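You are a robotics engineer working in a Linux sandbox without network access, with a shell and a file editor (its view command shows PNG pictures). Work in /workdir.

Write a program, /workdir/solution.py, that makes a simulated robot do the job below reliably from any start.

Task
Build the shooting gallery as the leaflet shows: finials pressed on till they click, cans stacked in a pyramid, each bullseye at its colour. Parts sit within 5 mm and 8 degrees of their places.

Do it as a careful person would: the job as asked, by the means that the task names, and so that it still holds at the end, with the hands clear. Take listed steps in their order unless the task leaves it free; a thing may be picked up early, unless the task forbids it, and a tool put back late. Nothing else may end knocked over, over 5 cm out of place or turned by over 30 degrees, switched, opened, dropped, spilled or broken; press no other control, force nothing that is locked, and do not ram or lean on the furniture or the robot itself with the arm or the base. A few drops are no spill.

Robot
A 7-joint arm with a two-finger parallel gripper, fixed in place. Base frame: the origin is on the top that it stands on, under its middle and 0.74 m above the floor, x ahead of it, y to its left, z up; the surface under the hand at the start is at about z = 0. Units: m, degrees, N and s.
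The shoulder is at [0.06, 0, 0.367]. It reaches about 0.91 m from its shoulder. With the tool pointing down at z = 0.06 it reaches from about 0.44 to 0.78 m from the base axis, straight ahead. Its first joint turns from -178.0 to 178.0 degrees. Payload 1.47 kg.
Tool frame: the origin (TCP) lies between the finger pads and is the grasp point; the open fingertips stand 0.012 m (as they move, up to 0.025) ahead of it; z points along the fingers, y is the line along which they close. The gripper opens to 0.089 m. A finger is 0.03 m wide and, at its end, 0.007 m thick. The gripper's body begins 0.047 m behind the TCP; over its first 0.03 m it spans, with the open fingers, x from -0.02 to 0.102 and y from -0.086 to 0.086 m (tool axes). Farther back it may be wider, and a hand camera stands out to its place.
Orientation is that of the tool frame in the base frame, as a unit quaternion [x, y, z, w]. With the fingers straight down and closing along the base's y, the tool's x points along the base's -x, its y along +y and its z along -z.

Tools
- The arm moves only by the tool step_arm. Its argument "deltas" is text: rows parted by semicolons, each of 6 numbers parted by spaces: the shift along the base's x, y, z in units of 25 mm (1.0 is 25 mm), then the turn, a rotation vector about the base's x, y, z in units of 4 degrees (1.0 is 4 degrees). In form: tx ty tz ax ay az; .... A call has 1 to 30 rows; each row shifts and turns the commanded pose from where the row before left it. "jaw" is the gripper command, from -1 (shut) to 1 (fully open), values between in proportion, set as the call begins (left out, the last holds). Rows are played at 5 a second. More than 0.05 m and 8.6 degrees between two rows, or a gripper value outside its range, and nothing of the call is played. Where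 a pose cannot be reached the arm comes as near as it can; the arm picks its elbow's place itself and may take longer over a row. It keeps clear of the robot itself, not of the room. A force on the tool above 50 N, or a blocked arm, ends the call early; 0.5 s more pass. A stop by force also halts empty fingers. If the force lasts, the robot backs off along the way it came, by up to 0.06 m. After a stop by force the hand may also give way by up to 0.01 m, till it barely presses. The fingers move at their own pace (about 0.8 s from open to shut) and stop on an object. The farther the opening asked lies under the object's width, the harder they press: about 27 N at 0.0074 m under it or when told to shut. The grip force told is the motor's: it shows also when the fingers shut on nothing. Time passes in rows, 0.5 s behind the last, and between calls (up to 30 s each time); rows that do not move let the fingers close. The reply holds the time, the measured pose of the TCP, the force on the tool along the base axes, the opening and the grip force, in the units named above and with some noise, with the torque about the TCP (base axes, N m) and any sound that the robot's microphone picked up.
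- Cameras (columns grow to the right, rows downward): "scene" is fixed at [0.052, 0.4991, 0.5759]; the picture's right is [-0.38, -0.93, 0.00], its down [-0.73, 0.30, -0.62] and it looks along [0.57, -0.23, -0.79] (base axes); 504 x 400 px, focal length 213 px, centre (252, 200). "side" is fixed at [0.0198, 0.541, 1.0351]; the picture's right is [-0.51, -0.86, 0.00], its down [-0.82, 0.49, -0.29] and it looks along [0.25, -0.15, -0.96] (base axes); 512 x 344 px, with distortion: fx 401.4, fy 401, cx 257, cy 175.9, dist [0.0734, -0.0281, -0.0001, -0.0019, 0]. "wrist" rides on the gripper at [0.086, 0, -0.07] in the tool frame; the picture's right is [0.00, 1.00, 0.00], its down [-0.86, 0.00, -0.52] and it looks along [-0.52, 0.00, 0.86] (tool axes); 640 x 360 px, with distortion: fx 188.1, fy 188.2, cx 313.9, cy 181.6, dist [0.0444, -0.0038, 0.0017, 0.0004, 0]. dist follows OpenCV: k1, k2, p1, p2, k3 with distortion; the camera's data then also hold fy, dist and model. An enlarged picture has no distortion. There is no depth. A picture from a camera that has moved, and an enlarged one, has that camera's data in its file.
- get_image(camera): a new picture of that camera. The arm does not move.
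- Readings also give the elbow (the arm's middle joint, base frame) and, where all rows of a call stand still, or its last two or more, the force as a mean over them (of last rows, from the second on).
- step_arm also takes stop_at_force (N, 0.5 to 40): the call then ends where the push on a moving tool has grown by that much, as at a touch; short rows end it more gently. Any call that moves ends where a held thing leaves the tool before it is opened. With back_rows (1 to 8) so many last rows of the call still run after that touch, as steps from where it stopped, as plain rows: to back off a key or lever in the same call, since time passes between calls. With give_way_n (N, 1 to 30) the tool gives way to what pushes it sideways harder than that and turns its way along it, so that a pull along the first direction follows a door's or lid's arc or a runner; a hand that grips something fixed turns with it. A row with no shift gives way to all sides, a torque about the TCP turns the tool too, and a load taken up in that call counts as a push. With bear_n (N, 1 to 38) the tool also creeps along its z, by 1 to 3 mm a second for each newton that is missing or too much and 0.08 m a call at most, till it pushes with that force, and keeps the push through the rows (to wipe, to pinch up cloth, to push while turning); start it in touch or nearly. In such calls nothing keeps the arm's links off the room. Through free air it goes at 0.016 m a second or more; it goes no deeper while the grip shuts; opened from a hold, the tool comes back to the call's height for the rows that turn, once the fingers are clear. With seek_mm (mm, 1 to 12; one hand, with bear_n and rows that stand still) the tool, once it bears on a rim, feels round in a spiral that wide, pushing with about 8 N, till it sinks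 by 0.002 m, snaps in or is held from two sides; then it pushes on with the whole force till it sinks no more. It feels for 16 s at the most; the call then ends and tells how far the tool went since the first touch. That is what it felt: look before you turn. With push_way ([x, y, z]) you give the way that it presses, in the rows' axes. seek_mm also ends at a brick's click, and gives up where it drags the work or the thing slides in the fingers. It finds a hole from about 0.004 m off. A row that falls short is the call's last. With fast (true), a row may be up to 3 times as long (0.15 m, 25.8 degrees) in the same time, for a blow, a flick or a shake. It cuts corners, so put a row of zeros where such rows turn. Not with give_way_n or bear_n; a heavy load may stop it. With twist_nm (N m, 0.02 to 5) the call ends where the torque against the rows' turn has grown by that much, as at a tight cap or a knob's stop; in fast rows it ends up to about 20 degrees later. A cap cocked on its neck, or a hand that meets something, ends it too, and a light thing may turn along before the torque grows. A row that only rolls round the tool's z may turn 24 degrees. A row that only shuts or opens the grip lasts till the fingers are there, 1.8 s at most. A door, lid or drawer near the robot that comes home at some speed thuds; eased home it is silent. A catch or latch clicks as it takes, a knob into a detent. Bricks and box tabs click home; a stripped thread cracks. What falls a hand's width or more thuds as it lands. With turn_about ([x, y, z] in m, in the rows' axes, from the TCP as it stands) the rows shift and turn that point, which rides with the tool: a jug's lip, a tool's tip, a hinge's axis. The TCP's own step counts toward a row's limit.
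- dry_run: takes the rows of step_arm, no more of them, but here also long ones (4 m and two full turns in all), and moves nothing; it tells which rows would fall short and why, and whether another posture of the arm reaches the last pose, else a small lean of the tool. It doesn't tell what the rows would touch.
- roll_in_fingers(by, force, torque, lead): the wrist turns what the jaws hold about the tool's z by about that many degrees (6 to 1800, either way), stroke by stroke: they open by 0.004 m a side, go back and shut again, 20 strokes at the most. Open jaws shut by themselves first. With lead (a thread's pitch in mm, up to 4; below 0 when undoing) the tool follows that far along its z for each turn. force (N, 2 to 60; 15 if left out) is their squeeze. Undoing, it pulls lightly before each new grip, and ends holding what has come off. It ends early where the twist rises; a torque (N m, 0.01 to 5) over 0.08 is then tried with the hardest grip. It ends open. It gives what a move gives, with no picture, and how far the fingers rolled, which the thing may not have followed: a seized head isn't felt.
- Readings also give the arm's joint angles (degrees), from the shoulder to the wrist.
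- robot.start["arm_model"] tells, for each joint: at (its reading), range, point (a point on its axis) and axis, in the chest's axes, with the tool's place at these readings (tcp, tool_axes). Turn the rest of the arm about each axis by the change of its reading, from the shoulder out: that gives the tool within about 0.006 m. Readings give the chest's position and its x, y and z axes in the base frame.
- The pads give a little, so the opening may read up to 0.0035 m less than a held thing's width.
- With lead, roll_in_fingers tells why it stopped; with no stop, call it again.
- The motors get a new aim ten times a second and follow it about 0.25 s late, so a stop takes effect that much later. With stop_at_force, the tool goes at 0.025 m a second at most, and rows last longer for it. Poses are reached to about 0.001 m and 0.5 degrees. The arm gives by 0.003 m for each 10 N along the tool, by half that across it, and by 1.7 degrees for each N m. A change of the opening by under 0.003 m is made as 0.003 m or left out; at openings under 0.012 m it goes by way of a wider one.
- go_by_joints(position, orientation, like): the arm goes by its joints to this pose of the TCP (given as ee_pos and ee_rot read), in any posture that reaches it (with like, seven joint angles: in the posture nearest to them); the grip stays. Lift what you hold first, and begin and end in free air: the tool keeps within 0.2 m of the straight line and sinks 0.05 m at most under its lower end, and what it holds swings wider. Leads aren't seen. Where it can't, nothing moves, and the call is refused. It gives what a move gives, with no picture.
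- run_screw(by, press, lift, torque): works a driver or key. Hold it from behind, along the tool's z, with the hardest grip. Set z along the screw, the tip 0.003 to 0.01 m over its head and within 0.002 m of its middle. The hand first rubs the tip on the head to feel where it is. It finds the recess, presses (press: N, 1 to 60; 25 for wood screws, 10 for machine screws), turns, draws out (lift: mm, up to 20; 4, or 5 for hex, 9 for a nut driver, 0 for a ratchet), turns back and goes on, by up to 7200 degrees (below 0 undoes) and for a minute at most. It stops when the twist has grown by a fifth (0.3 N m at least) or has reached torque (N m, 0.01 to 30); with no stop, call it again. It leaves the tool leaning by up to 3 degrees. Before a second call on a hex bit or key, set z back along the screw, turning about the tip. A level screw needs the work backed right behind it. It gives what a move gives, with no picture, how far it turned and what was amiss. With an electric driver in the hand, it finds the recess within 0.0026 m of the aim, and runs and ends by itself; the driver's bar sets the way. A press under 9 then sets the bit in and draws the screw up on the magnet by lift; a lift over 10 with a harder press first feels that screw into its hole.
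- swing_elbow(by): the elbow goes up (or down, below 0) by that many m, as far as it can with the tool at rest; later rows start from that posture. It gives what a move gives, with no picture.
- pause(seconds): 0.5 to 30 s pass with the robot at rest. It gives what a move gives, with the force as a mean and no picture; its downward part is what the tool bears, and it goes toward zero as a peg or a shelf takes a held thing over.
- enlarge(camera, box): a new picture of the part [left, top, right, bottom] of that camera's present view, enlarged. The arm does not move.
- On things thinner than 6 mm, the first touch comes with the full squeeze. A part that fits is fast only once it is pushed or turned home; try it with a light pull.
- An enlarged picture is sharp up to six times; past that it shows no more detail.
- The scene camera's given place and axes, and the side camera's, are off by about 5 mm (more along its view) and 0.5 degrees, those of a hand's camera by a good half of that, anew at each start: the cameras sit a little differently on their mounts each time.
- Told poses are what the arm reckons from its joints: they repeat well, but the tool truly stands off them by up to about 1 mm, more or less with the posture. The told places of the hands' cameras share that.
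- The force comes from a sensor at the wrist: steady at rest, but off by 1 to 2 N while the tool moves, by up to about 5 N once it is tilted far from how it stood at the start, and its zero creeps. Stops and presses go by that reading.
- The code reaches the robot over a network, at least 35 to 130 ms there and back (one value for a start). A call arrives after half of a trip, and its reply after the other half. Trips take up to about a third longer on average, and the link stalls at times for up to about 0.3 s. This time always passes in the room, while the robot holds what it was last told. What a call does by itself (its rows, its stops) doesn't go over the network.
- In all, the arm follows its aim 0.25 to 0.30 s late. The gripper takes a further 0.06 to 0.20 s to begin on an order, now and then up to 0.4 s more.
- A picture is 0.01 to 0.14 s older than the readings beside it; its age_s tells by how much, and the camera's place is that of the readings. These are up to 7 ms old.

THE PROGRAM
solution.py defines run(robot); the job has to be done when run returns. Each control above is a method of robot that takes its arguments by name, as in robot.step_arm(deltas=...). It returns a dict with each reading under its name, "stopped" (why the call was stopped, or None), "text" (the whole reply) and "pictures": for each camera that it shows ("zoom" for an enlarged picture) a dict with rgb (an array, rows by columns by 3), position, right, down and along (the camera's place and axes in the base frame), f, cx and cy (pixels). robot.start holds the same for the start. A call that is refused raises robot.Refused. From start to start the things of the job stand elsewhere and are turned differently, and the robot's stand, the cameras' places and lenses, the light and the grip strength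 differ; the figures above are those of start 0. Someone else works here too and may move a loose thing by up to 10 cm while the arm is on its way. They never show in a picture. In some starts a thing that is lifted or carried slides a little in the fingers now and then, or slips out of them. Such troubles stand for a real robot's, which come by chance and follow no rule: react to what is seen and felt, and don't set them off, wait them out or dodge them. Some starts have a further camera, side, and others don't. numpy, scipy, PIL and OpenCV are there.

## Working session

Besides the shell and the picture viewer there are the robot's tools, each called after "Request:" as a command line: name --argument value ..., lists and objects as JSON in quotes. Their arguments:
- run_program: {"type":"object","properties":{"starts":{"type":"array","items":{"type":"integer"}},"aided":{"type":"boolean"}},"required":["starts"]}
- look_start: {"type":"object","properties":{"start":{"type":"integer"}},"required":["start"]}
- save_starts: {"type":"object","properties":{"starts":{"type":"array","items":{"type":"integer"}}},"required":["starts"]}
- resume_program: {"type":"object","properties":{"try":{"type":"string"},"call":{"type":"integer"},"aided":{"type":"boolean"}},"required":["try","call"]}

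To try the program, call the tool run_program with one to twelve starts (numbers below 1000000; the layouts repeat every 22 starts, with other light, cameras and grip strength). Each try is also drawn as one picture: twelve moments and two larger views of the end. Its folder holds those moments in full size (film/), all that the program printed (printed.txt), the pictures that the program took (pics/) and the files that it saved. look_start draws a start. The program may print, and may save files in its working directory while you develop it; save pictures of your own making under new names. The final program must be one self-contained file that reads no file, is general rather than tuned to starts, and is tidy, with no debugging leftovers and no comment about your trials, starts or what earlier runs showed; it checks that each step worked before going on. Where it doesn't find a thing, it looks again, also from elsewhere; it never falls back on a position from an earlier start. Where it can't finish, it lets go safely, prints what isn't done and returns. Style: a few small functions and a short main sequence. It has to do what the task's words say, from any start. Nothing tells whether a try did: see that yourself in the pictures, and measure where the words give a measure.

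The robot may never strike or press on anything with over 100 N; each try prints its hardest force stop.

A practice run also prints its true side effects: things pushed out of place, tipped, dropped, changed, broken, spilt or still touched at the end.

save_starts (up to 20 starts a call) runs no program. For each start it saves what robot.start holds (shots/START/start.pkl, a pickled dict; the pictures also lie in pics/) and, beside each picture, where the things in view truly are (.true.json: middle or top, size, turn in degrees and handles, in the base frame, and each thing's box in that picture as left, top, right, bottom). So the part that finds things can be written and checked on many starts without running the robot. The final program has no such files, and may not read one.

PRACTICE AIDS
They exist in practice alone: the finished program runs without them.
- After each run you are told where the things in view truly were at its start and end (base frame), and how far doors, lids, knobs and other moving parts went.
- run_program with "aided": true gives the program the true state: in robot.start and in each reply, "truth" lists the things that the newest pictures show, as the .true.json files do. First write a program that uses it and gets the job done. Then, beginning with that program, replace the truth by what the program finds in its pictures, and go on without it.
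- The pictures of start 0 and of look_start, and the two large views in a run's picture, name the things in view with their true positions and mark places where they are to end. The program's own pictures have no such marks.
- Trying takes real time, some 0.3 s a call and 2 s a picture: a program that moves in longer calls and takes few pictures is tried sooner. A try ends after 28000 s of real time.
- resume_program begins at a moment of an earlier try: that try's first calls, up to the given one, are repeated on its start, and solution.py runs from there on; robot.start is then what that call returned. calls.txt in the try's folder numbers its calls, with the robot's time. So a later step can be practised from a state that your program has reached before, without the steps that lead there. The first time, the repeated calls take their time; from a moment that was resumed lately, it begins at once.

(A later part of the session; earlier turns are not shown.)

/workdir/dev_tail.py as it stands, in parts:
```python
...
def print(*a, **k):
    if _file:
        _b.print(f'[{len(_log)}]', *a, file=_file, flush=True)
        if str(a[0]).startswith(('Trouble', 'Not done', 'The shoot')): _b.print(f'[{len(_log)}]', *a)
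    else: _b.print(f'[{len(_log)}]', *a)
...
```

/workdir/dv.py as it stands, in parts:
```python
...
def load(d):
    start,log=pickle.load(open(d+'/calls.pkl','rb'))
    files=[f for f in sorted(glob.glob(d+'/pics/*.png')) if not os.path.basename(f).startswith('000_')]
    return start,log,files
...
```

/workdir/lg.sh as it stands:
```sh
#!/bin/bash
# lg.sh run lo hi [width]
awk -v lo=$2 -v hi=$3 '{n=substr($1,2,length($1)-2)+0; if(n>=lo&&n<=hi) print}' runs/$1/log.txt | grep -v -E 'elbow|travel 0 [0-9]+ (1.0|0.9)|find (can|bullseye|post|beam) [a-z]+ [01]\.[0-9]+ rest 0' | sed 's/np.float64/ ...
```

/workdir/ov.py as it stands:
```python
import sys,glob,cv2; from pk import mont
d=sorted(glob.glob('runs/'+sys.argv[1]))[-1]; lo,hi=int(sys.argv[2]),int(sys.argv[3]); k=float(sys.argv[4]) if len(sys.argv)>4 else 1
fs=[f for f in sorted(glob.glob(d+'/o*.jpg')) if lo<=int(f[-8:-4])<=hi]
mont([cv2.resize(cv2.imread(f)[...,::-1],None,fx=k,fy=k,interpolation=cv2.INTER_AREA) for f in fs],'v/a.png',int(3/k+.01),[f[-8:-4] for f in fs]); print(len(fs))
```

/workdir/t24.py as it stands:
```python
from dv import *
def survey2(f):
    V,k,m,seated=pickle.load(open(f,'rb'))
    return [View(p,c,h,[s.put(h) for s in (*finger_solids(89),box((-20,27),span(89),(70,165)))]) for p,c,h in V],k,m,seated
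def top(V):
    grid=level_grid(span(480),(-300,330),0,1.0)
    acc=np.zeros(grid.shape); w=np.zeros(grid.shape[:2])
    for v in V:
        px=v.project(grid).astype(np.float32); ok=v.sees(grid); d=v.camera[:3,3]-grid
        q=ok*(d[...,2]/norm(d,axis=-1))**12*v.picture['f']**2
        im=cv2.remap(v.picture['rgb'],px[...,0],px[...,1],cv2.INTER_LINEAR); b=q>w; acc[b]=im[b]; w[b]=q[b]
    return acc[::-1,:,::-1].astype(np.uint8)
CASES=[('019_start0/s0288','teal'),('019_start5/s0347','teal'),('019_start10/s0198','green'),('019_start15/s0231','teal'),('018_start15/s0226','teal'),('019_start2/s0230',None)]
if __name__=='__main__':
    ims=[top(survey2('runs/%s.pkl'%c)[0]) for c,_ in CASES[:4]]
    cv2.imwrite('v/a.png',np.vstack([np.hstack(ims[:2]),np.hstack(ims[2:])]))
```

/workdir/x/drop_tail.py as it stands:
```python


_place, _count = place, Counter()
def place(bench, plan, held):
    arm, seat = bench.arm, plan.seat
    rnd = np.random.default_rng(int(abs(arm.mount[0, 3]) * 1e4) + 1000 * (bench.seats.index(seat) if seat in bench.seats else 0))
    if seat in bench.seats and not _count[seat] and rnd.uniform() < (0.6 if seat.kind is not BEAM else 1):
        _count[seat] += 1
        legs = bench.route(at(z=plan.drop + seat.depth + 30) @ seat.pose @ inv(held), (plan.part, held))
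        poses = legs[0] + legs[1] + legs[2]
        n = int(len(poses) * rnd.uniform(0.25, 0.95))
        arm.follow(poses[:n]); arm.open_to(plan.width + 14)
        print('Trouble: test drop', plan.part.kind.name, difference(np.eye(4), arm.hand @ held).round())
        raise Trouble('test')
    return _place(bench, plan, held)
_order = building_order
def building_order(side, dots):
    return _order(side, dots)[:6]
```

View /workdir/runs/024_start7/film.png

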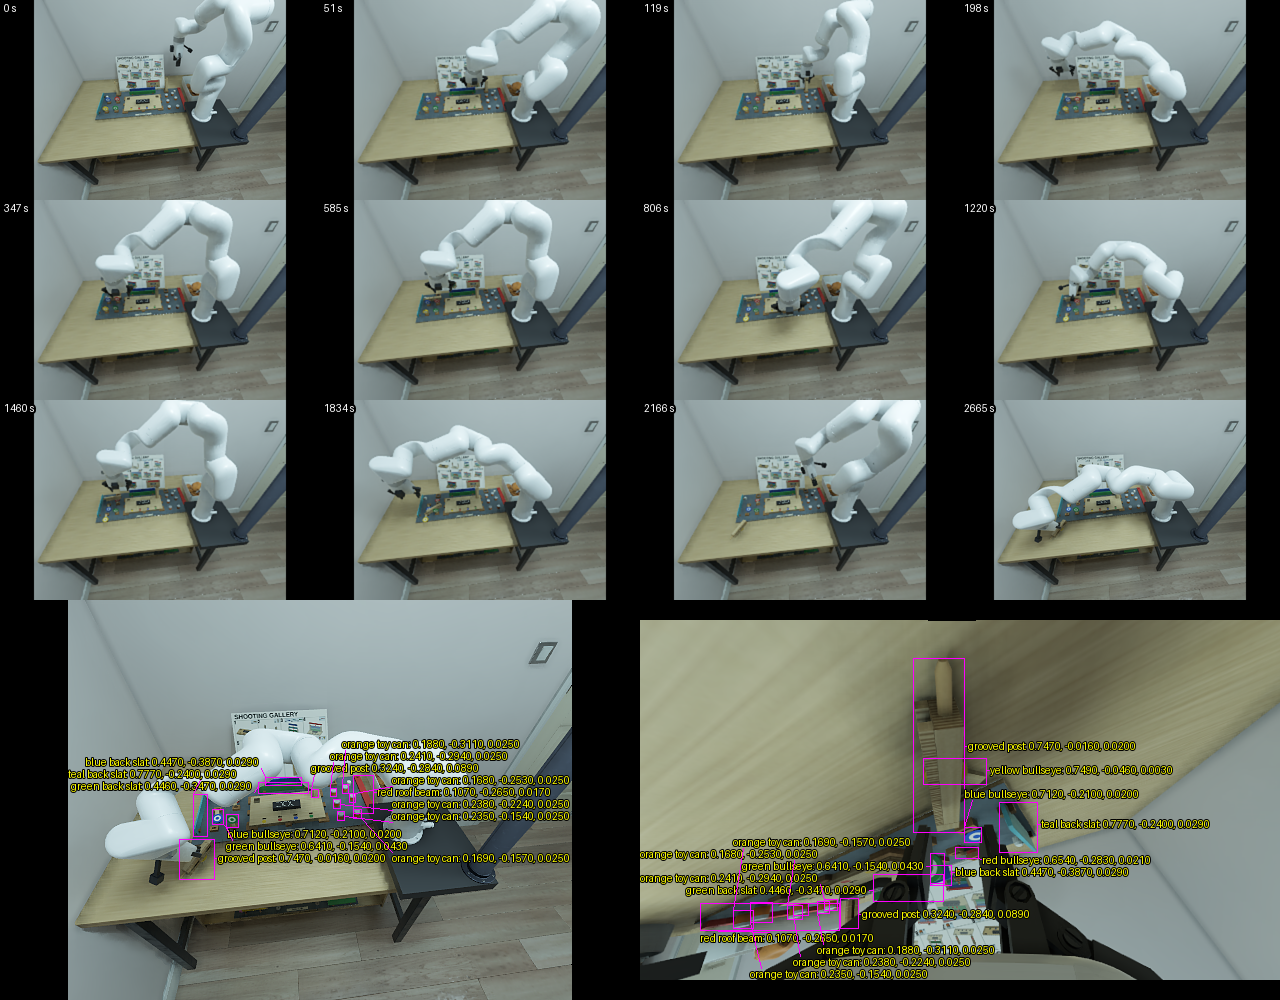

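```bash
cd /workdir && ./lg.sh 024_start7 203 210 | cut -c1-240; grep "^\[20[4-9]\]" runs/024_start7/log.txt | cut -c1-200; python3 - <<'E'
import pickle,numpy as np
s,log=pickle.load(open('runs/024_start7/calls.pkl','rb'))
for i in range(203,212):
    n,k,r=log[i]
    print(i+1,n,len(k.get('deltas','').split(';')),r.get('ee_pos'),r.get('wrist_force'),r.get('opening'),r.get('joint angles'),r.get('elbow'),str(r.get('stopped'))[:50])
print(log[207][2]['text'][:900]); print(log[207][1])
s,log=pickle.load(open('runs/024_start18/calls.pkl','rb'))
for i in list(range(310,318))+list(range(364,372)):
    n,k,r=log[i]
    if r.get('ee_pos'): print(i+1,n,len(k.get('deltas','').split(';')),r.get('ee_pos'),r.get('wrist_force'),r.get('opening'),r.get('joint angles'),r.get('elbow'),str(r.get('stopped'))[:50])
print(log[316][2]['text'][:900])
E
```

```text
[203] closed 23.9 [ 0.1 0.22 -0.35] [0.0, -1.0, -0.3] [0.15, -0.03, 0.01] 28.5
[204] lifted 23.9 [0.2, -0.9, -1.0] [0.13, 0.04, 0.0]
[205] ! step_arm {'stopped': 'stopped in row 11: the force on the tool passed its limit at 50 N (the', 'stops so far': '1, the hardest at 50 N'}
[206] ! step_arm {'stops so far': '1, the hardest at 50 N'}
[207] ! step_arm {'stops so far': '1, the hardest at 50 N'}
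[208] ! step_arm {'stops so far': '1, the hardest at 50 N'}
[208] Trouble with the wood post: the arm was stopped in row 11: the force on the tool passed its limit at 50 N (the readings are from after the stop)
[209] ! step_arm {'stops so far': '1, the hardest at 50 N'}
[210] ! step_arm {'stops so far': '1, the hardest at 50 N'}
[204] lifted 23.9 [0.2, -0.9, -1.0] [0.13, 0.04, 0.0]
[204] travel 0 15 1.0 4.4 [ -89.9 -175.    23.3]
[205]   ! step_arm {'stopped': 'stopped in row 11: the force on the tool passed its limit at 50 N (the', 'stops so far': '1, the hardest at 50 N'}
[205] travel 0 0 1.0 8.7 [-230.79   74.43   39.25]
[206]   ! step_arm {'stops so far': '1, the hardest at 50 N'}
[207]   ! step_arm {'stops so far': '1, the hardest at 50 N'}
[208]   ! step_arm {'stops so far': '1, the hardest at 50 N'}
[208] Trouble with the wood post: the arm was stopped in row 11: the force on the tool passed its limit at 50 N (the readings are from after the stop)
[209]   ! step_arm {'stops so far': '1, the hardest at 50 N'}
204 step_arm 5 [0.6754, -0.3134, 0.0588] [0.2, -0.9, -1.0] 0.0239 [-28.9, 66.1, 3.4, 58.9, -3.8, 55.0, -26.8] [0.3151, -0.1369, 0.4379] None
205 step_arm 16 [0.6177, -0.2397, 0.0997] [-1.0, -1.6, 3.7] 0.0239 [-23.4, 41.3, 0.8, 98.8, -5.4, 35.5, -16.6] [0.2739, -0.0909, 0.5529] stopped in row 11: the force on the tool passed it
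206 step_arm 10 [0.6751, -0.3137, 0.0963] [0.0, -0.9, -0.9] 0.0239 [-28.6, 62.1, 3.0, 59.7, -3.3, 58.5, -26.8] [0.31, -0.1339, 0.4582] None
207 step_arm 3 [0.6758, -0.3137, 0.0751] [0.1, -1.2, -1.0] 0.0239 [-28.7, 64.1, 3.1, 59.8, -3.3, 55.9, -27.4] [0.313, -0.135, 0.4479] None
208 step_arm 8 [0.6759, -0.3143, 0.051] [-0.6, -0.5, 0.3] 0.0239 [-28.6, 67.4, 2.9, 57.7, -3.3, 55.0, -27.4] [0.316, -0.137, 0.431] stopped in row 7: the force on the tool changed by
209 step_arm 3 [0.6761, -0.3142, 0.0511] [0.2, -1.0, -0.2] 0.0239 [-28.6, 67.4, 2.9, 57.7, -3.3, 55.0, -27.4] [0.316, -0.137, 0.431] stopped in row 2: the force on the tool changed by
210 step_arm 3 [0.6757, -0.3139, 0.0509] [-0.1, -0.8, -0.4] 0.032 [-28.6, 67.3, 2.9, 58.0, -3.3, 54.8, -27.4] [0.3161, -0.137, 0.4319] None
211 step_arm 6 [0.6759, -0.3136, 0.1012] [-0.1, -1.0, -0.8] 0.032 [-28.7, 61.5, 3.0, 60.0, -3.1, 58.5, -27.5] [0.309, -0.1331, 0.461] None
212 step_arm 30 [0.7129, -0.1767, 0.2463] [0.1, -1.4, -1.0] 0.032 [4.1, 43.6, -20.6, 73.2, -5.3, 60.2, 78.2] [0.2979, -0.0019, 0.545] None
t: 413.3
ee_pos: [0.6759, -0.3143, 0.051]
ee_rot: [1.0, 0.016, 0.0, 0.0]
wrist_force: [-0.6, -0.5, 0.3]
torque: [0.1, 0.04, -0.01]
opening: 0.0239
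finger_force: 27.7
joint angles: [-28.6, 67.4, 2.9, 57.7, -3.3, 55.0, -27.4]
elbow: [0.316, -0.137, 0.431]
joints allow a turn about the tool's z of: [220.0, -160.0]
chest position: [-0.0, -0.0, 0.3671]
chest axes: [[1.0, 0.0, 0.0], [0.0, 1.0, 0.0], [0.0, 0.0, 1.0]]
stops so far: 1, the hardest at 50 N
stopped in row 7: the force on the tool changed by as much as was asked; the commanded pose now lies on the row's line, as far along as the tool got
{'deltas': '0.0003 -0.0004 -0.1963 0.0040 0.0082 -0.0039;0.0003 -0.0004 -0.1963 0.0040 0.0082 -0.0039;0.0003 -0.0004 -0.1963 0.0040 0.0082 -0.0039;0.0003 -0.0004 -0.1963 0.0040 0.0082 -0.0039;0.0003 -0.0004 -0.1963 0.0040 0.0082 -0.0039;0.0003 -0.0004 -0.1963 0.0040 0.0082 -0.0039;0.0003 -0.0004 -0.1963 0.0040 0.0082 -0.0039;0.0000 0.0000 0.0000 0.0000 0.0000 0.0000', 'stop_at_force': 5}
311 step_arm 22 [-0.0399, -0.2429, 0.2858] [0.1, 0.5, 0.7] 0.0396 [-109.8, -41.0, -2.4, 158.5, -1.8, 62.6, -20.7] [0.1099, 0.1439, 0.6232] None
312 step_arm 10 [-0.0398, -0.2432, 0.073] [-0.3, 0.4, 1.1] 0.0396 [-107.5, 5.3, -3.6, 169.7, 4.3, 4.9, -25.1] [0.033, -0.0751, 0.6539] None
316 step_arm 2 [-0.0405, -0.2427, 0.0687] [-0.3, 0.5, 0.7] 0.0396 [-108.3, 6.6, -2.6, 169.5, 5.3, 3.7, -26.2] [0.0309, -0.0809, 0.6518] None
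317 step_arm 8 [-0.0399, -0.2429, 0.0626] [-0.2, 0.3, 0.7] 0.0396 [-109.4, 8.7, -1.0, 169.2, 6.7, 2.0, -27.0] [0.0272, -0.0911, 0.6488] stopped in row 3: the force on the tool changed by
318 step_arm 6 [-0.0399, -0.242, 0.1128] [0.0, 0.2, 0.5] 0.0396 [-106.7, -8.0, -6.8, 171.0, -3.1, 16.8, -20.2] [0.051, -0.0089, 0.6642] None
365 go_by_joints 1 [-0.0401, -0.2406, 0.2471] [0.3, -0.1, 0.7] 0.0401 [-105.9, -43.2, -9.0, 167.3, -5.3, 51.1, -19.4] [0.097, 0.1589, 0.6159] None
366 step_arm 8 [-0.0404, -0.2413, 0.0749] [0.4, 0.3, 1.1] 0.0401 [-89.1, 7.0, -8.7, 167.3, 65.3, 1.8, -72.7] [0.054, -0.0871, 0.6508] None
370 step_arm 2 [-0.0397, -0.24, 0.0694] [0.2, 0.3, 0.7] 0.0401 [-85.8, 9.5, -10.6, 165.1, 76.5, 2.3, -82.4] [0.058, -0.1001, 0.6482] None
371 step_arm 7 [-0.0401, -0.241, 0.0549] [-0.4, 0.6, 3.1] 0.0401 [-88.4, 15.1, -7.7, 160.2, 93.8, 2.7, -99.2] [0.0561, -0.126, 0.636] stopped in row 5: the force on the tool changed by
372 step_arm 6 [-0.0405, -0.2398, 0.1049] [0.2, 0.3, 1.0] 0.0401 [-1.8, 27.2, -92.9, 167.8, 74.1, 28.6, -74.5] [0.1902, -0.056, 0.6291] None
t: 586.0
ee_pos: [-0.0399, -0.2429, 0.0626]
ee_rot: [-0.706, 0.708, -0.001, -0.001]
wrist_force: [-0.2, 0.3, 0.7]
torque: [-0.04, -0.04, -0.01]
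opening: 0.0396
finger_force: 0.1
joint angles: [-109.4, 8.7, -1.0, 169.2, 6.7, 2.0, -27.0]
elbow: [0.0272, -0.0911, 0.6488]
joints allow a turn about the tool's z of: [250.0, -200.0]
chest position: [0.0001, -0.0, 0.367]
chest axes: [[1.0, 0.0, 0.0], [0.0, 1.0, 0.0], [0.0, 0.0, 1.0]]
stopped in row 3: the force on the tool changed by as much as was asked; the commanded pose now lies on the row's line, as far along as the tool got
```

View /workdir/runs/024_start18/film.png

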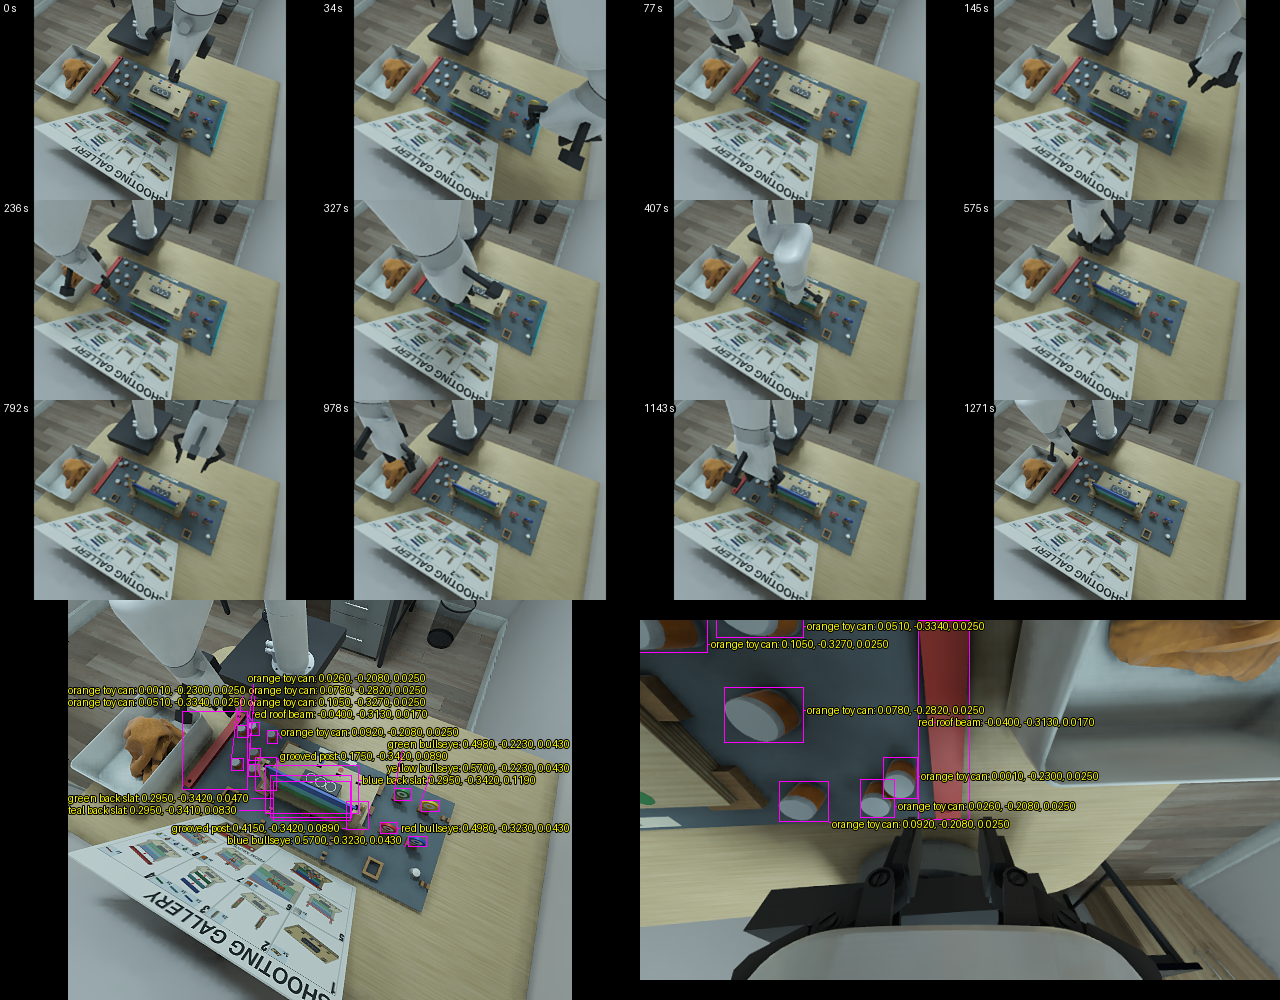

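```bash
cd /workdir && ./lg.sh 024_start6 455 640 | cut -c1-240 | grep -v "elbow" | head -50; python3 ov.py 024_start6 411 530 0.5
```

```text
[455] lowered [-0.23 -0.32 8.3 0.42 0.05 -0.09] [-0.6, -0.8, 0.3] [0.07, -0.03, -0.05] 5.9 True
[459] Trouble with the blue slat: it does not go in
[501] leaflet [ 2.51 -0.95 0. -0. -0. -0.68] 0.7204968944099379
[501] find slat blue 0.80 rest 0 [ 3. 157. -1. -0. 0. 3.] rivals 0
[501] plan slat blue rest 0 cost 0.7 grip [-20. 0. 5.5 0. 0. 180. ] pick [-17. 156. 5.] yaw -177 tilt 0 roll 0 150 seat
[507] sight slat [ 0.9 0.73 0.25 -0. 0. -0.1 ] 0.97 [] 0
[514] closed 5.9 [ 0.29 -0.24 -0.31] [-0.1, -0.6, 0.1] [0.09, -0.04, -0.01] 27.0
[515] lifted 5.9 [-0.2, -0.7, -0.3] [0.1, -0.03, -0.01]
[519] in hand [-0.15 -0.02 7.63 0.01 0.18 0.04] [0.91, 0.92, 0.93]
[520] lined up [-0.03 0.4 -0.04 0.01 0.07 -0.14]
[521] lowered [-0.03 0.35 -6.04 0.12 0.07 -0.14] [-0.2, -0.5, -0.2] [0.07, -0.03, -0.01] 5.9 False
[529] sight slat [-0.2 0.1 4.49 0.83 0.46 0.4 ] 0.35 [] 0
[529] Trouble with the blue slat: it is not where it should be
[568] leaflet [ 2.55 -0.95 0. -0. -0. -0.71] 0.7272727272727273
[601] leaflet [ 2.86 0.01 -0. -0. -0. -0.46] 0.6993006993006993
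[615] inspect slat blue -9 43 0:0.31 0:0.31 0:0.29 0:0.29 0:0.24
[627] inspect slat blue 0 49 0:0.43 0:0.41 0:0.24 0:0.19
[639] inspect slat blue 0 49 0:0.42 0:0.42 0:0.23 0:0.17
[639] Trouble with the blue slat: none was found
17
```

View /workdir/v/a.png

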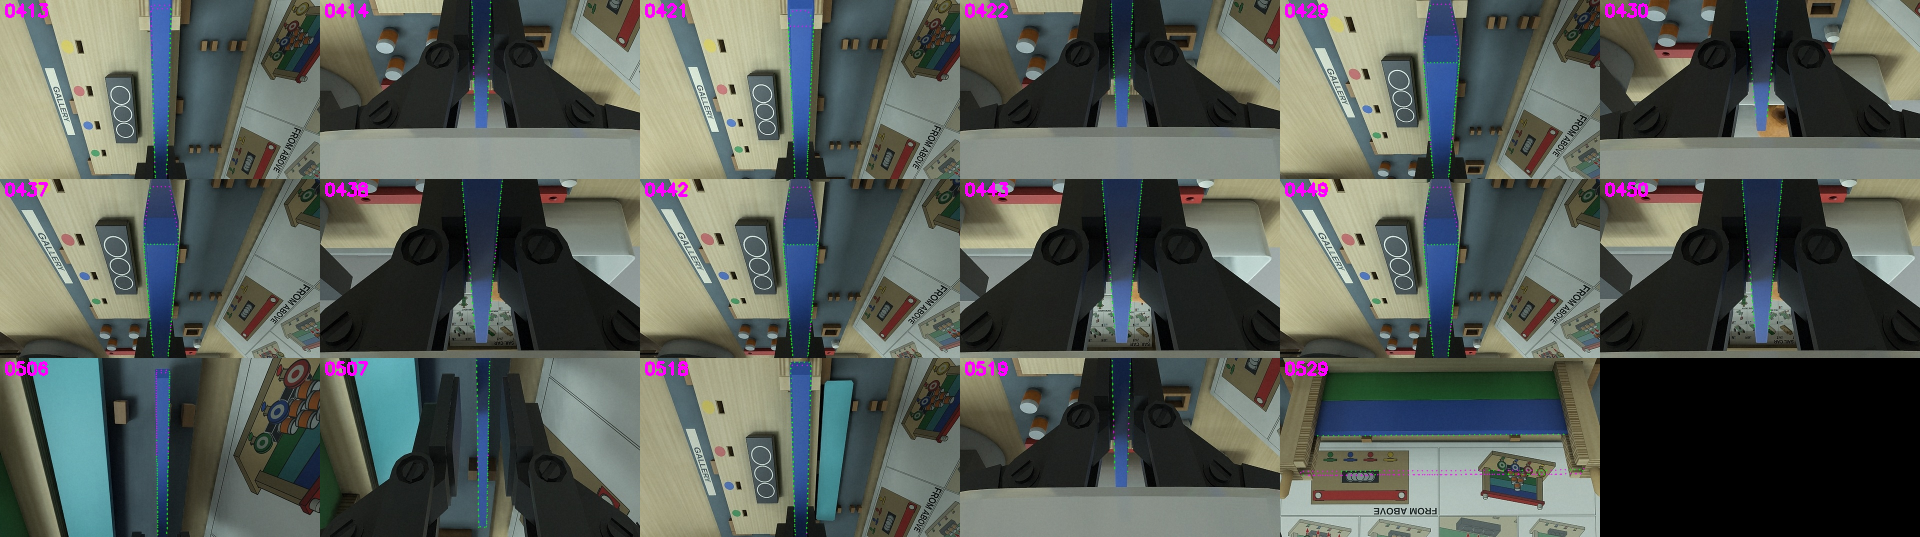

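```bash
cd /workdir && cat > t32.py <<'E'
import glob,re,sys
for d in sorted(glob.glob('runs/02[0-4]_*')):
    kind=None;out=[]
    for l in open(d+'/log.txt'):
        m=re.match(r'\[\d+\] plan (\w+) (\w+) rest (\d).*grip \[(.*?)\].*',l)
        if m: kind=m.group(1);col=m.group(2);g=[float(v) for v in m.group(4).split()]
        if kind==sys.argv[1]:
            m=re.match(r'\[\d+\] in hand \[(.*?)\]',l)
            if m: ih=[float(v) for v in m.group(1).split()]
            m=re.match(r'\[\d+\] lowered \[(.*?)\].*(True|False)',l)
            if m:
                lo=[float(v) for v in m.group(1).split()]
                out.append('%s g%.0f/%.0f ih %.1f,%.1f,%.1f lo %.1f%s'%(col[0],g[0],g[2],ih[0],ih[2],ih[4],lo[2],m.group(2)[0]))
    print(d[5:],' | '.join(out[:5]))
E
python3 t32.py slat
```

```text
020_start22 g g-20/8 ih -0.1,-0.3,-0.0 lo -0.8T | t g55/20 ih 0.0,-0.4,-0.0 lo 2.0T | b g-20/6 ih -0.1,0.4,0.0 lo -1.1T
020_start23 g g-20/8 ih 0.0,-0.5,-0.0 lo -0.6T | t g-20/10 ih -0.1,0.2,0.0 lo 3.4T | b g-20/6 ih -0.0,-0.2,0.0 lo -0.5T
020_start24 g g-20/8 ih 0.1,-1.7,-0.0 lo -0.8T | t g-20/17 ih -0.1,0.3,-0.0 lo 0.6T | b g-20/6 ih -0.1,-0.8,-0.0 lo 0.1T
020_start25 g g-20/8 ih -0.1,0.6,-0.0 lo 0.2T | t g-20/11 ih 0.0,0.4,0.0 lo 0.1T | b g-20/6 ih 0.1,0.5,-0.0 lo -0.1T
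020_start26 g g-20/8 ih 0.1,-2.0,-0.0 lo -0.8T | t g-20/10 ih -0.1,0.5,-0.0 lo 1.7T | b g-20/6 ih -0.0,-0.1,0.0 lo -0.4T
020_start27 g g20/8 ih -0.1,-1.4,-0.0 lo -1.5T | t g20/7 ih -0.0,-0.1,-0.0 lo -0.3T | b g20/6 ih 0.1,0.8,-0.0 lo -0.4T
020_start28 g g-20/8 ih -0.1,-0.3,-0.1 lo -0.8T | t g-20/11 ih 0.0,-0.4,-0.0 lo 1.1T | b g-20/6 ih -0.1,-0.4,-0.0 lo -0.2T
020_start29 g g-20/8 ih 0.1,-1.2,-0.0 lo -0.9T | t g55/20 ih 0.0,0.1,-0.0 lo 2.2T | b g-20/6 ih -0.0,-0.2,-0.0 lo -0.7T
021_start30 g g-20/8 ih -0.1,0.3,0.0 lo -0.2T | t g35/8 ih 0.0,0.1,-0.0 lo 0.8T | b g-20/6 ih 0.1,-0.7,0.0 lo 31.0T | b g-20/6 ih 0.0,-0.2,0.0 lo 22.2T | b g-20/6 ih 0.9,-15.8,-0.8 lo 15.7T
021_start31 g g20/8 ih 0.0,-1.1,-0.0 lo 0.2T | t g20/17 ih 0.1,0.2,-0.1 lo 0.1T | b g20/6 ih 0.1,-0.1,-0.0 lo 0.5T
021_start32 g g-20/8 ih -0.1,-0.6,-0.0 lo -0.4T | t g-20/8 ih 0.1,-1.1,-0.0 lo -0.2T | b g-20/6 ih -0.1,-0.1,-0.0 lo -1.1T
021_start33 g g-20/8 ih 0.1,-1.3,-0.0 lo -1.3T | t g55/20 ih 0.0,-0.8,-0.1 lo 2.6T | b g-20/6 ih 0.1,-0.5,0.0 lo -0.9T
021_start34 g g20/8 ih -0.0,-1.0,-0.0 lo -0.8T | t g20/16 ih -0.1,-0.3,-0.0 lo -0.2T | b g20/6 ih 0.0,-0.1,-0.0 lo -0.6T
021_start35 g g-20/8 ih -0.0,-0.2,-0.0 lo -1.0T | t g-20/8 ih 0.1,-0.7,-0.0 lo -0.2T | b g-20/6 ih -0.1,-0.1,-0.0 lo -0.2T
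021_start36 
021_start37 g g-20/8 ih -0.0,-1.3,-0.0 lo -0.5T | t g-20/10 ih 0.0,-0.1,-0.0 lo 0.8T | b g-20/6 ih -0.2,-0.1,-0.0 lo -0.4T
022_start20 g g-20/8 ih 0.1,-1.8,-0.0 lo -1.4T | t g-20/10 ih -0.0,0.1,-0.0 lo 1.4T | b g-20/6 ih 0.2,-0.3,0.0 lo -0.5T
022_start21 g g-20/8 ih -0.0,-0.7,-0.0 lo -1.1T | t g55/20 ih 0.0,0.4,0.0 lo 1.7T | b g-20/6 ih 0.1,-0.3,0.0 lo -0.9T
022_start33 g g-20/8 ih 0.0,-0.9,-0.0 lo -1.0T | t g55/20 ih 0.1,-0.1,-0.1 lo 3.0T | b g-20/6 ih -0.1,-0.1,0.0 lo -0.2T
022_start36 g g-20/8 ih 0.0,-1.2,-0.0 lo -0.1T | t g-20/8 ih 0.2,-1.5,-0.0 lo -0.7T | b g-20/6 ih -0.1,-0.8,0.0 lo 0.0T
022_start39 g g-20/8 ih 0.1,-1.5,-0.0 lo -0.3T | t g-20/10 ih 0.0,-0.7,-0.0 lo 0.8T | b g-20/6 ih -0.0,-0.5,0.0 lo -0.6T
022_start40 g g-20/8 ih 0.0,-0.7,-0.0 lo -0.6T | t g-20/8 ih -0.5,-10.5,-0.9 lo 8.0T | t g-20/8 ih -0.1,-0.7,-0.0 lo 7.3T | b g-20/6 ih -0.3,-2.3,-0.1 lo 3.5T
022_start48 g g-20/8 ih 0.1,-1.8,-0.0 lo -1.3T | t g-20/10 ih 0.0,-0.3,-0.0 lo -0.1T | b g-20/6 ih -0.0,-0.1,-0.0 lo -0.6T
022_start55 g g-20/8 ih 0.1,-2.1,-0.0 lo -1.5T | t g35/8 ih 0.0,-2.9,-0.1 lo -0.9T | b g-20/6 ih -0.1,0.3,0.0 lo -0.5T
023_start1 
023_start12 g g20/18 ih 0.0,-0.8,-0.0 lo 0.5T | t g20/7 ih -0.1,-1.2,-0.1 lo -0.1T | b g20/6 ih 0.1,0.3,-0.0 lo 0.2T
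023_start14 
023_start16 g g20/8 ih 0.1,-0.5,-0.0 lo -0.8T | t g45/18 ih 0.2,-0.6,-0.1 lo -0.8T | t g0/8 ih 0.0,1.8,-0.1 lo 1.9T
023_start18 g g-20/8 ih -0.1,0.2,-0.0 lo 0.8T | t g15/18 ih -0.1,0.1,-0.1 lo -0.6T | t g0/8 ih -0.0,1.6,0.0 lo -0.5T
023_start3 
023_start6 g g-20/8 ih 0.1,-1.7,0.0 lo -0.9T
023_start7 g g-20/8 ih -0.0,-0.3,-0.0 lo -1.2T
024_start1 
024_start12 g g20/8 ih 0.0,-0.7,-0.0 lo 0.3T | t g-15/18 ih -0.1,2.0,-0.1 lo 0.6T | t g0/8 ih 0.0,0.9,-0.0 lo -1.2T
024_start14 g g-20/10 ih -0.1,-0.0,0.0 lo -0.2T | t g-20/7 ih 0.0,-0.5,-0.0 lo 0.3T | b g-20/6 ih 0.3,-0.8,0.0 lo -1.7T
024_start16 g g20/10 ih 0.1,0.1,-0.1 lo 0.3T
024_start18 g g-20/8 ih -0.1,-0.3,-0.0 lo -0.1T | t g-20/7 ih 0.1,-0.7,0.0 lo 1.7T | b g-20/17 ih 0.0,-0.6,0.0 lo 0.1T
024_start3 g g-20/10 ih -0.1,0.8,0.0 lo 0.1T | t g45/18 ih -0.1,-2.5,0.0 lo 2.1T | t g0/8 ih 0.0,-2.2,-0.0 lo 3.3T | b g-20/6 ih -0.2,0.8,0.0 lo 0.0T
024_start6 g g-20/8 ih -0.0,-0.1,0.0 lo -1.3T | t g-20/11 ih -0.0,2.5,0.1 lo -4.3T | b g-20/6 ih -0.0,6.8,0.2 lo 19.1T | b g-20/6 ih -2.3,-0.3,8.7 lo 19.1T | b g-20/6 ih -3.5,-0.9,9.0 lo 8.7T
024_start7 
```

```bash
cd /workdir && python3 - <<'E'
s=open('x/drop_tail.py').read()
s=s[:s.index('_order = building_order')]+'''Bench.next_seat = lambda self: next((seat for seat in self.seats[:6] if not seat.part), None)
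'''
open('x/drop_tail.py','w').write(s)
E
for r in "1 99 565" "12 161 1390" "16 399 582"; do set -- $r; echo "== $1"; ./lg.sh 024_start$1 $2 $3 | cut -c1-200 | grep -v "elbow\|leaflet\|find slat \(blue\|green\) 0.[89]" | head -48; done; cat t26.py
```

```text
== 1
[99] Trouble: test drop post [-186. 114. 48. -0. 0. -0.]
[99] Trouble with the wood post: test
[140] find slat teal 0.74 rest 0 [-335. 24. 1. 0. -0. 90.] rivals 0
[174] find slat teal 0.78 rest 0 [-335. 26. 0. 0. 0. 90.] rivals 0
[189] inspect post wood -121 102 2:0.83 4:0.76 4:0.76 2:0.76 1:0.74
[189] find post wood 0.83 rest 2 [-124. 112. 9. 45. -3. -6.] 4:0.76 4:0.76 2:0.76 rivals 2
[189] plan post wood rest 2 cost 3.8 grip [ 0. 3. 12. -69.3 69.3 69.3] pick [-175. 105. 21.] yaw 174 tilt 45 roll -40 147 [-282. -175. 3.]
[194] sight post [ 0.27 0.26 -0.15 0.01 0.07 -0.07] 0.79 [0.8 0.51] 2
[197] Trouble with the wood post: the fingers did not get round it
[237] find slat teal 0.75 rest 0 [-334. 26. 1. -0. -0. 90.] rivals 0
[271] find slat teal 0.76 rest 0 [-335. 26. -0. 0. 0. 90.] rivals 0
[286] inspect post wood -118 101 2:0.84 2:0.83 4:0.76 4:0.76 2:0.75
[286] find post wood 0.84 rest 2 [-124. 112. 9. 45. -3. -6.] 2:0.83 4:0.76 4:0.76 rivals 1
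[286] plan post wood rest 2 cost 4.0 grip [ 0. 8.3 12. -83.7 83.7 58.6] pick [-176. 101. 25.] yaw 159 tilt 48 roll -40 59 [-202. -175. 3.]
[291] sight post [ -0.23 0.06 0.38 177.39 -18.95 0.72] 0.86 [0.81] 4
[291] plan post wood rest 4 cost 3.9 grip [ 0. -8.3 12. 83.7 83.7 -58.6] pick [-176. 102. 25.] yaw 160 tilt 47 roll -39 60 [-202. -175. 3.]
[294] sight post [-0.03 -0.37 0.05 0. 0.01 -0.01] 0.82 [0.8] 4
[297] Trouble with the wood post: the fingers did not get round it
[337] find slat teal 0.73 rest 0 [-334. 24. 1. 0. -0. 90.] rivals 0
[371] find slat teal 0.75 rest 0 [-335. 26. -0. 0. -0. 90.] rivals 0
[386] inspect post wood -125 102 4:0.78 1:0.75 3:0.74 4:0.71 1:0.71
[386] find post wood 0.78 rest 4 [-124. 112. 9. 44. -3. -6.] 1:0.75 3:0.74 4:0.71 rivals 3
[386] shove [-205.71 103.33 25.13] [-26.54 86.07 25.13] 84.49897600682172 0.0
[429] find slat teal 0.74 rest 0 [-334. 24. 1. -0. -0. 90.] rivals 0
[463] find slat teal 0.76 rest 0 [-335. 26. -0. -0. 0. 90.] rivals 0
[478] inspect post wood -70 98 4:0.80 2:0.77 4:0.77 4:0.73 4:0.72
[478] find post wood 0.80 rest 4 [-74. 106. 8. 37. -0. -3.] 2:0.77 4:0.77 4:0.73 rivals 2
[478] Trouble with the wood post: there is no way to grip it
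[515] find slat teal 0.74 rest 0 [-335. 26. 1. -0. -0. 90.] rivals 0
[549] find slat teal 0.76 rest 0 [-335. 26. -0. 0. -0. 90.] rivals 0
[564] inspect post wood -70 98 2:0.78 4:0.77 4:0.77 2:0.71 4:0.70
[564] find post wood 0.78 rest 2 [-74. 107. 10. 40. -0. -3.] 4:0.77 4:0.77 2:0.71 rivals 2
[564] Trouble with the wood post: there is no way to grip it
== 12
[161] Trouble: test drop slat [-116. 59. 173. 0. 0. 30.]
[161] Trouble with the teal slat: test
[256] inspect slat teal -173 109 1:0.74 1:0.74 1:0.74 1:0.74 1:0.72
[256] find slat teal 0.74 rest 1 [-173. 110. 12. 1. 38. -169.] 1:0.74 1:0.74 1:0.74 rivals 0
[256] plan slat teal rest 1 cost 5.8 grip [ 30. -2.7 18. -90. 0. 0. ] pick [-203. 108. 9.] yaw -174 tilt 17 roll -17 78 [ 0. 72. 131.]
[262] sight slat [ 1.52 -0.83 -0.32 0. -0. 0.01] 0.94 [] 1
[265] Trouble with the teal slat: the fingers did not get round it
[359] inspect slat teal -173 108 1:0.83 1:0.83 1:0.83 1:0.83 1:0.76
[359] find slat teal 0.83 rest 1 [-173. 110. 12. 1. 38. -169.] 1:0.83 1:0.83 1:0.83 rivals 0
[359] plan slat teal rest 1 cost 7.6 grip [ 45. -0.7 18. -90. 0. 0. ] pick [-218. 105. 10.] yaw -174 tilt 18 roll -17 73 [ 0. 72. 131.]
[365] sight slat [ 1.87 -1.05 -0.57 -0. 0.01 -0.03] 0.97 [] 1
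[368] Trouble with the teal slat: the fingers did not get round it
[461] inspect slat teal -173 108 1:0.76 1:0.76 1:0.76 1:0.76 1:0.74
[461] find slat teal 0.76 rest 1 [-173. 109. 15. 0. 51. -166.] 1:0.76 1:0.76 1:0.76 rivals 0
[461] shove [-40.22 114.63 26.09] [-239.07 93.23 26.09] 96.14114822819626 15.000000000000018
[561] inspect slat teal -212 102 1:0.75 1:0.75 1:0.75 1:0.75 1:0.65
[561] find slat teal 0.75 rest 1 [-211. 102. 9. 1. 24. -169.] 1:0.75 1:0.75 1:0.75 rivals 0
[561] plan slat teal rest 1 cost 2.2 grip [ 0. -2.7 18. -90. 0. 0. ] pick [-211. 102. 9.] yaw -171 tilt 16 roll -16 76 [ 0. 72. 131.]
[568] sight slat [ 1.6 0.27 -0.03 0. -0. 0. ] 0.94 [] 1
[571] Trouble with the teal slat: the fingers did not get round it
[667] inspect slat teal -211 100 1:0.82 1:0.82 1:0.81 1:0.81 1:0.63
[667] find slat teal 0.82 rest 1 [-211. 102. 12. -1. 38. -166.] 1:0.82 1:0.81 1:0.81 rivals 0
[667] plan slat teal rest 1 cost 5.4 grip [ 15. -2.7 18. -90. 0. 0. ] pick [-226. 101. 9.] yaw -171 tilt 18 roll -18 68 [ 0. 72. 131.]
[674] sight slat [ 0.19 -0.33 -0.66 -0. 0.03 -0.07] 0.9 [] 1
[677] Trouble with the teal slat: the fingers did not get round it
[685] untwisted [ 0. -19. -2. 130. -1. 69. 0.] 1248.6
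[777] inspect slat teal -211 101 1:0.83 1:0.83 1:0.81 1:0.81 1:0.66
[777] find slat teal 0.83 rest 1 [-211. 102. 11. -1. 39. -166.] 1:0.83 1:0.81 1:0.81 rivals 0
[777] shove [-78.43 115.39 22.86] [-275.77 82.84 22.86] 99.36568712079642 15.000000000000018
[877] inspect slat teal -235 87 1:0.82 1:0.82 1:0.82 1:0.82 1:0.72
[877] find slat teal 0.82 rest 1 [-235. 87. 11. -0. 27. -161.] 1:0.82 1:0.82 1:0.82 rivals 0
[877] plan slat teal rest 1 cost 2.1 grip [ 0. -2.7 18. -90. 0. 0. ] pick [-235. 87. 11.] yaw -163 tilt 19 roll -19 54 [ 0. 72. 131.]
[884] sight slat [-0.92 -1.19 -0.64 -0. 0.01 -0.04] 0.77 [] 1
[887] Trouble with the teal slat: the fingers did not get round it
[979] inspect slat teal -236 88 1:0.74 1:0.74 1:0.74 1:0.74 1:0.72
[979] find slat teal 0.74 rest 1 [-235. 87. 9. 12. -1. 17.] 1:0.74 1:0.74 1:0.74 rivals 0
[979] plan slat teal rest 1 cost 1.2 grip [-15.2 -2.7 18. -89.4 11.8 -11.8] pick [-250. 83. 9.] yaw 20 tilt 17 roll 12 91 [ 0. 72. 131.]
[984] sight slat [ 0.6 0.68 -0.05 0. -0.02 0.07] 0.76 [] 1
[987] Trouble with the teal slat: the fingers did not get round it
[1082] inspect slat teal -235 87 1:0.82 1:0.82 1:0.82 1:0.82 1:0.75
[1082] find slat teal 0.82 rest 1 [-235. 87. 11. -1. 29. -160.] 1:0.82 1:0.82 1:0.82 rivals 0
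[1082] shove [-105.56 118.45 23.56] [-296.85 60.08 23.56] 106.96991099442938 15.00000000000007
[1183] inspect slat teal -238 84 1:0.86 1:0.86 1:0.72 1:0.72
[1183] find slat teal 0.86 rest 1 [-238. 86. 8. -6. 36. -158.] 1:0.86 1:0.72 1:0.72 rivals 0
[1183] plan slat teal rest 1 cost 8.3 grip [-15. -0.7 18. -90. 0. 0. ] pick [-253. 82. 6.] yaw 18 tilt 14 roll 14 63 [ 0. 72. 131.]
[1189] sight slat [-1.29 -0.91 -0.7 0. -0. 0. ] 0.85 [] 1
[1196] closed 36.4 [0.31 0.93 0.02] [-0.5, 0.6, -0.1] [-0.07, -0.07, -0.02] 27.9
[1197] lifted 36.4 [0.2, 0.8, 0.4] [-0.12, 0.06, -0.01]
== 16
[399] ! step_arm {'heard': 'thud'}
[399] Trouble: test drop slat [-200. 65. 173. 0. 0. 53.]
[399] Trouble with the teal slat: test
[463] travel 0/55 0 0.99 11.7 [ 50. -281.03 211.32]
[497] inspect slat teal -205 66 1:0.88 1:0.88 1:0.86 1:0.86
[497] find slat teal 0.88 rest 1 [-204. 64. 9. -34. -17. 48.] 1:0.88 1:0.86 1:0.86 rivals 0
[497] Trouble with the teal slat: there is no way to grip it
[538] find slat teal 0.88 rest 1 [-204. 64. 9. -34. -17. 48.] rivals 0
[538] Trouble with the teal slat: there is no way to grip it
[580] find slat teal 0.88 rest 1 [-204. 64. 10. -34. -17. 48.] rivals 0
[580] Trouble with the teal slat: there is no way to push it clear
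from t24 import *
ims=[]
for d in sys.argv[1:]:
    V,k,m=survey_of(d if d.endswith('.pkl') else 'runs/'+d); im=top(V)[60:540,60:900].copy(); cv2.putText(im,d,(5,470),0,0.8,(255,0,255),2); ims.append(im[...,::-1])
mont(ims,'v/a.png',2)
```

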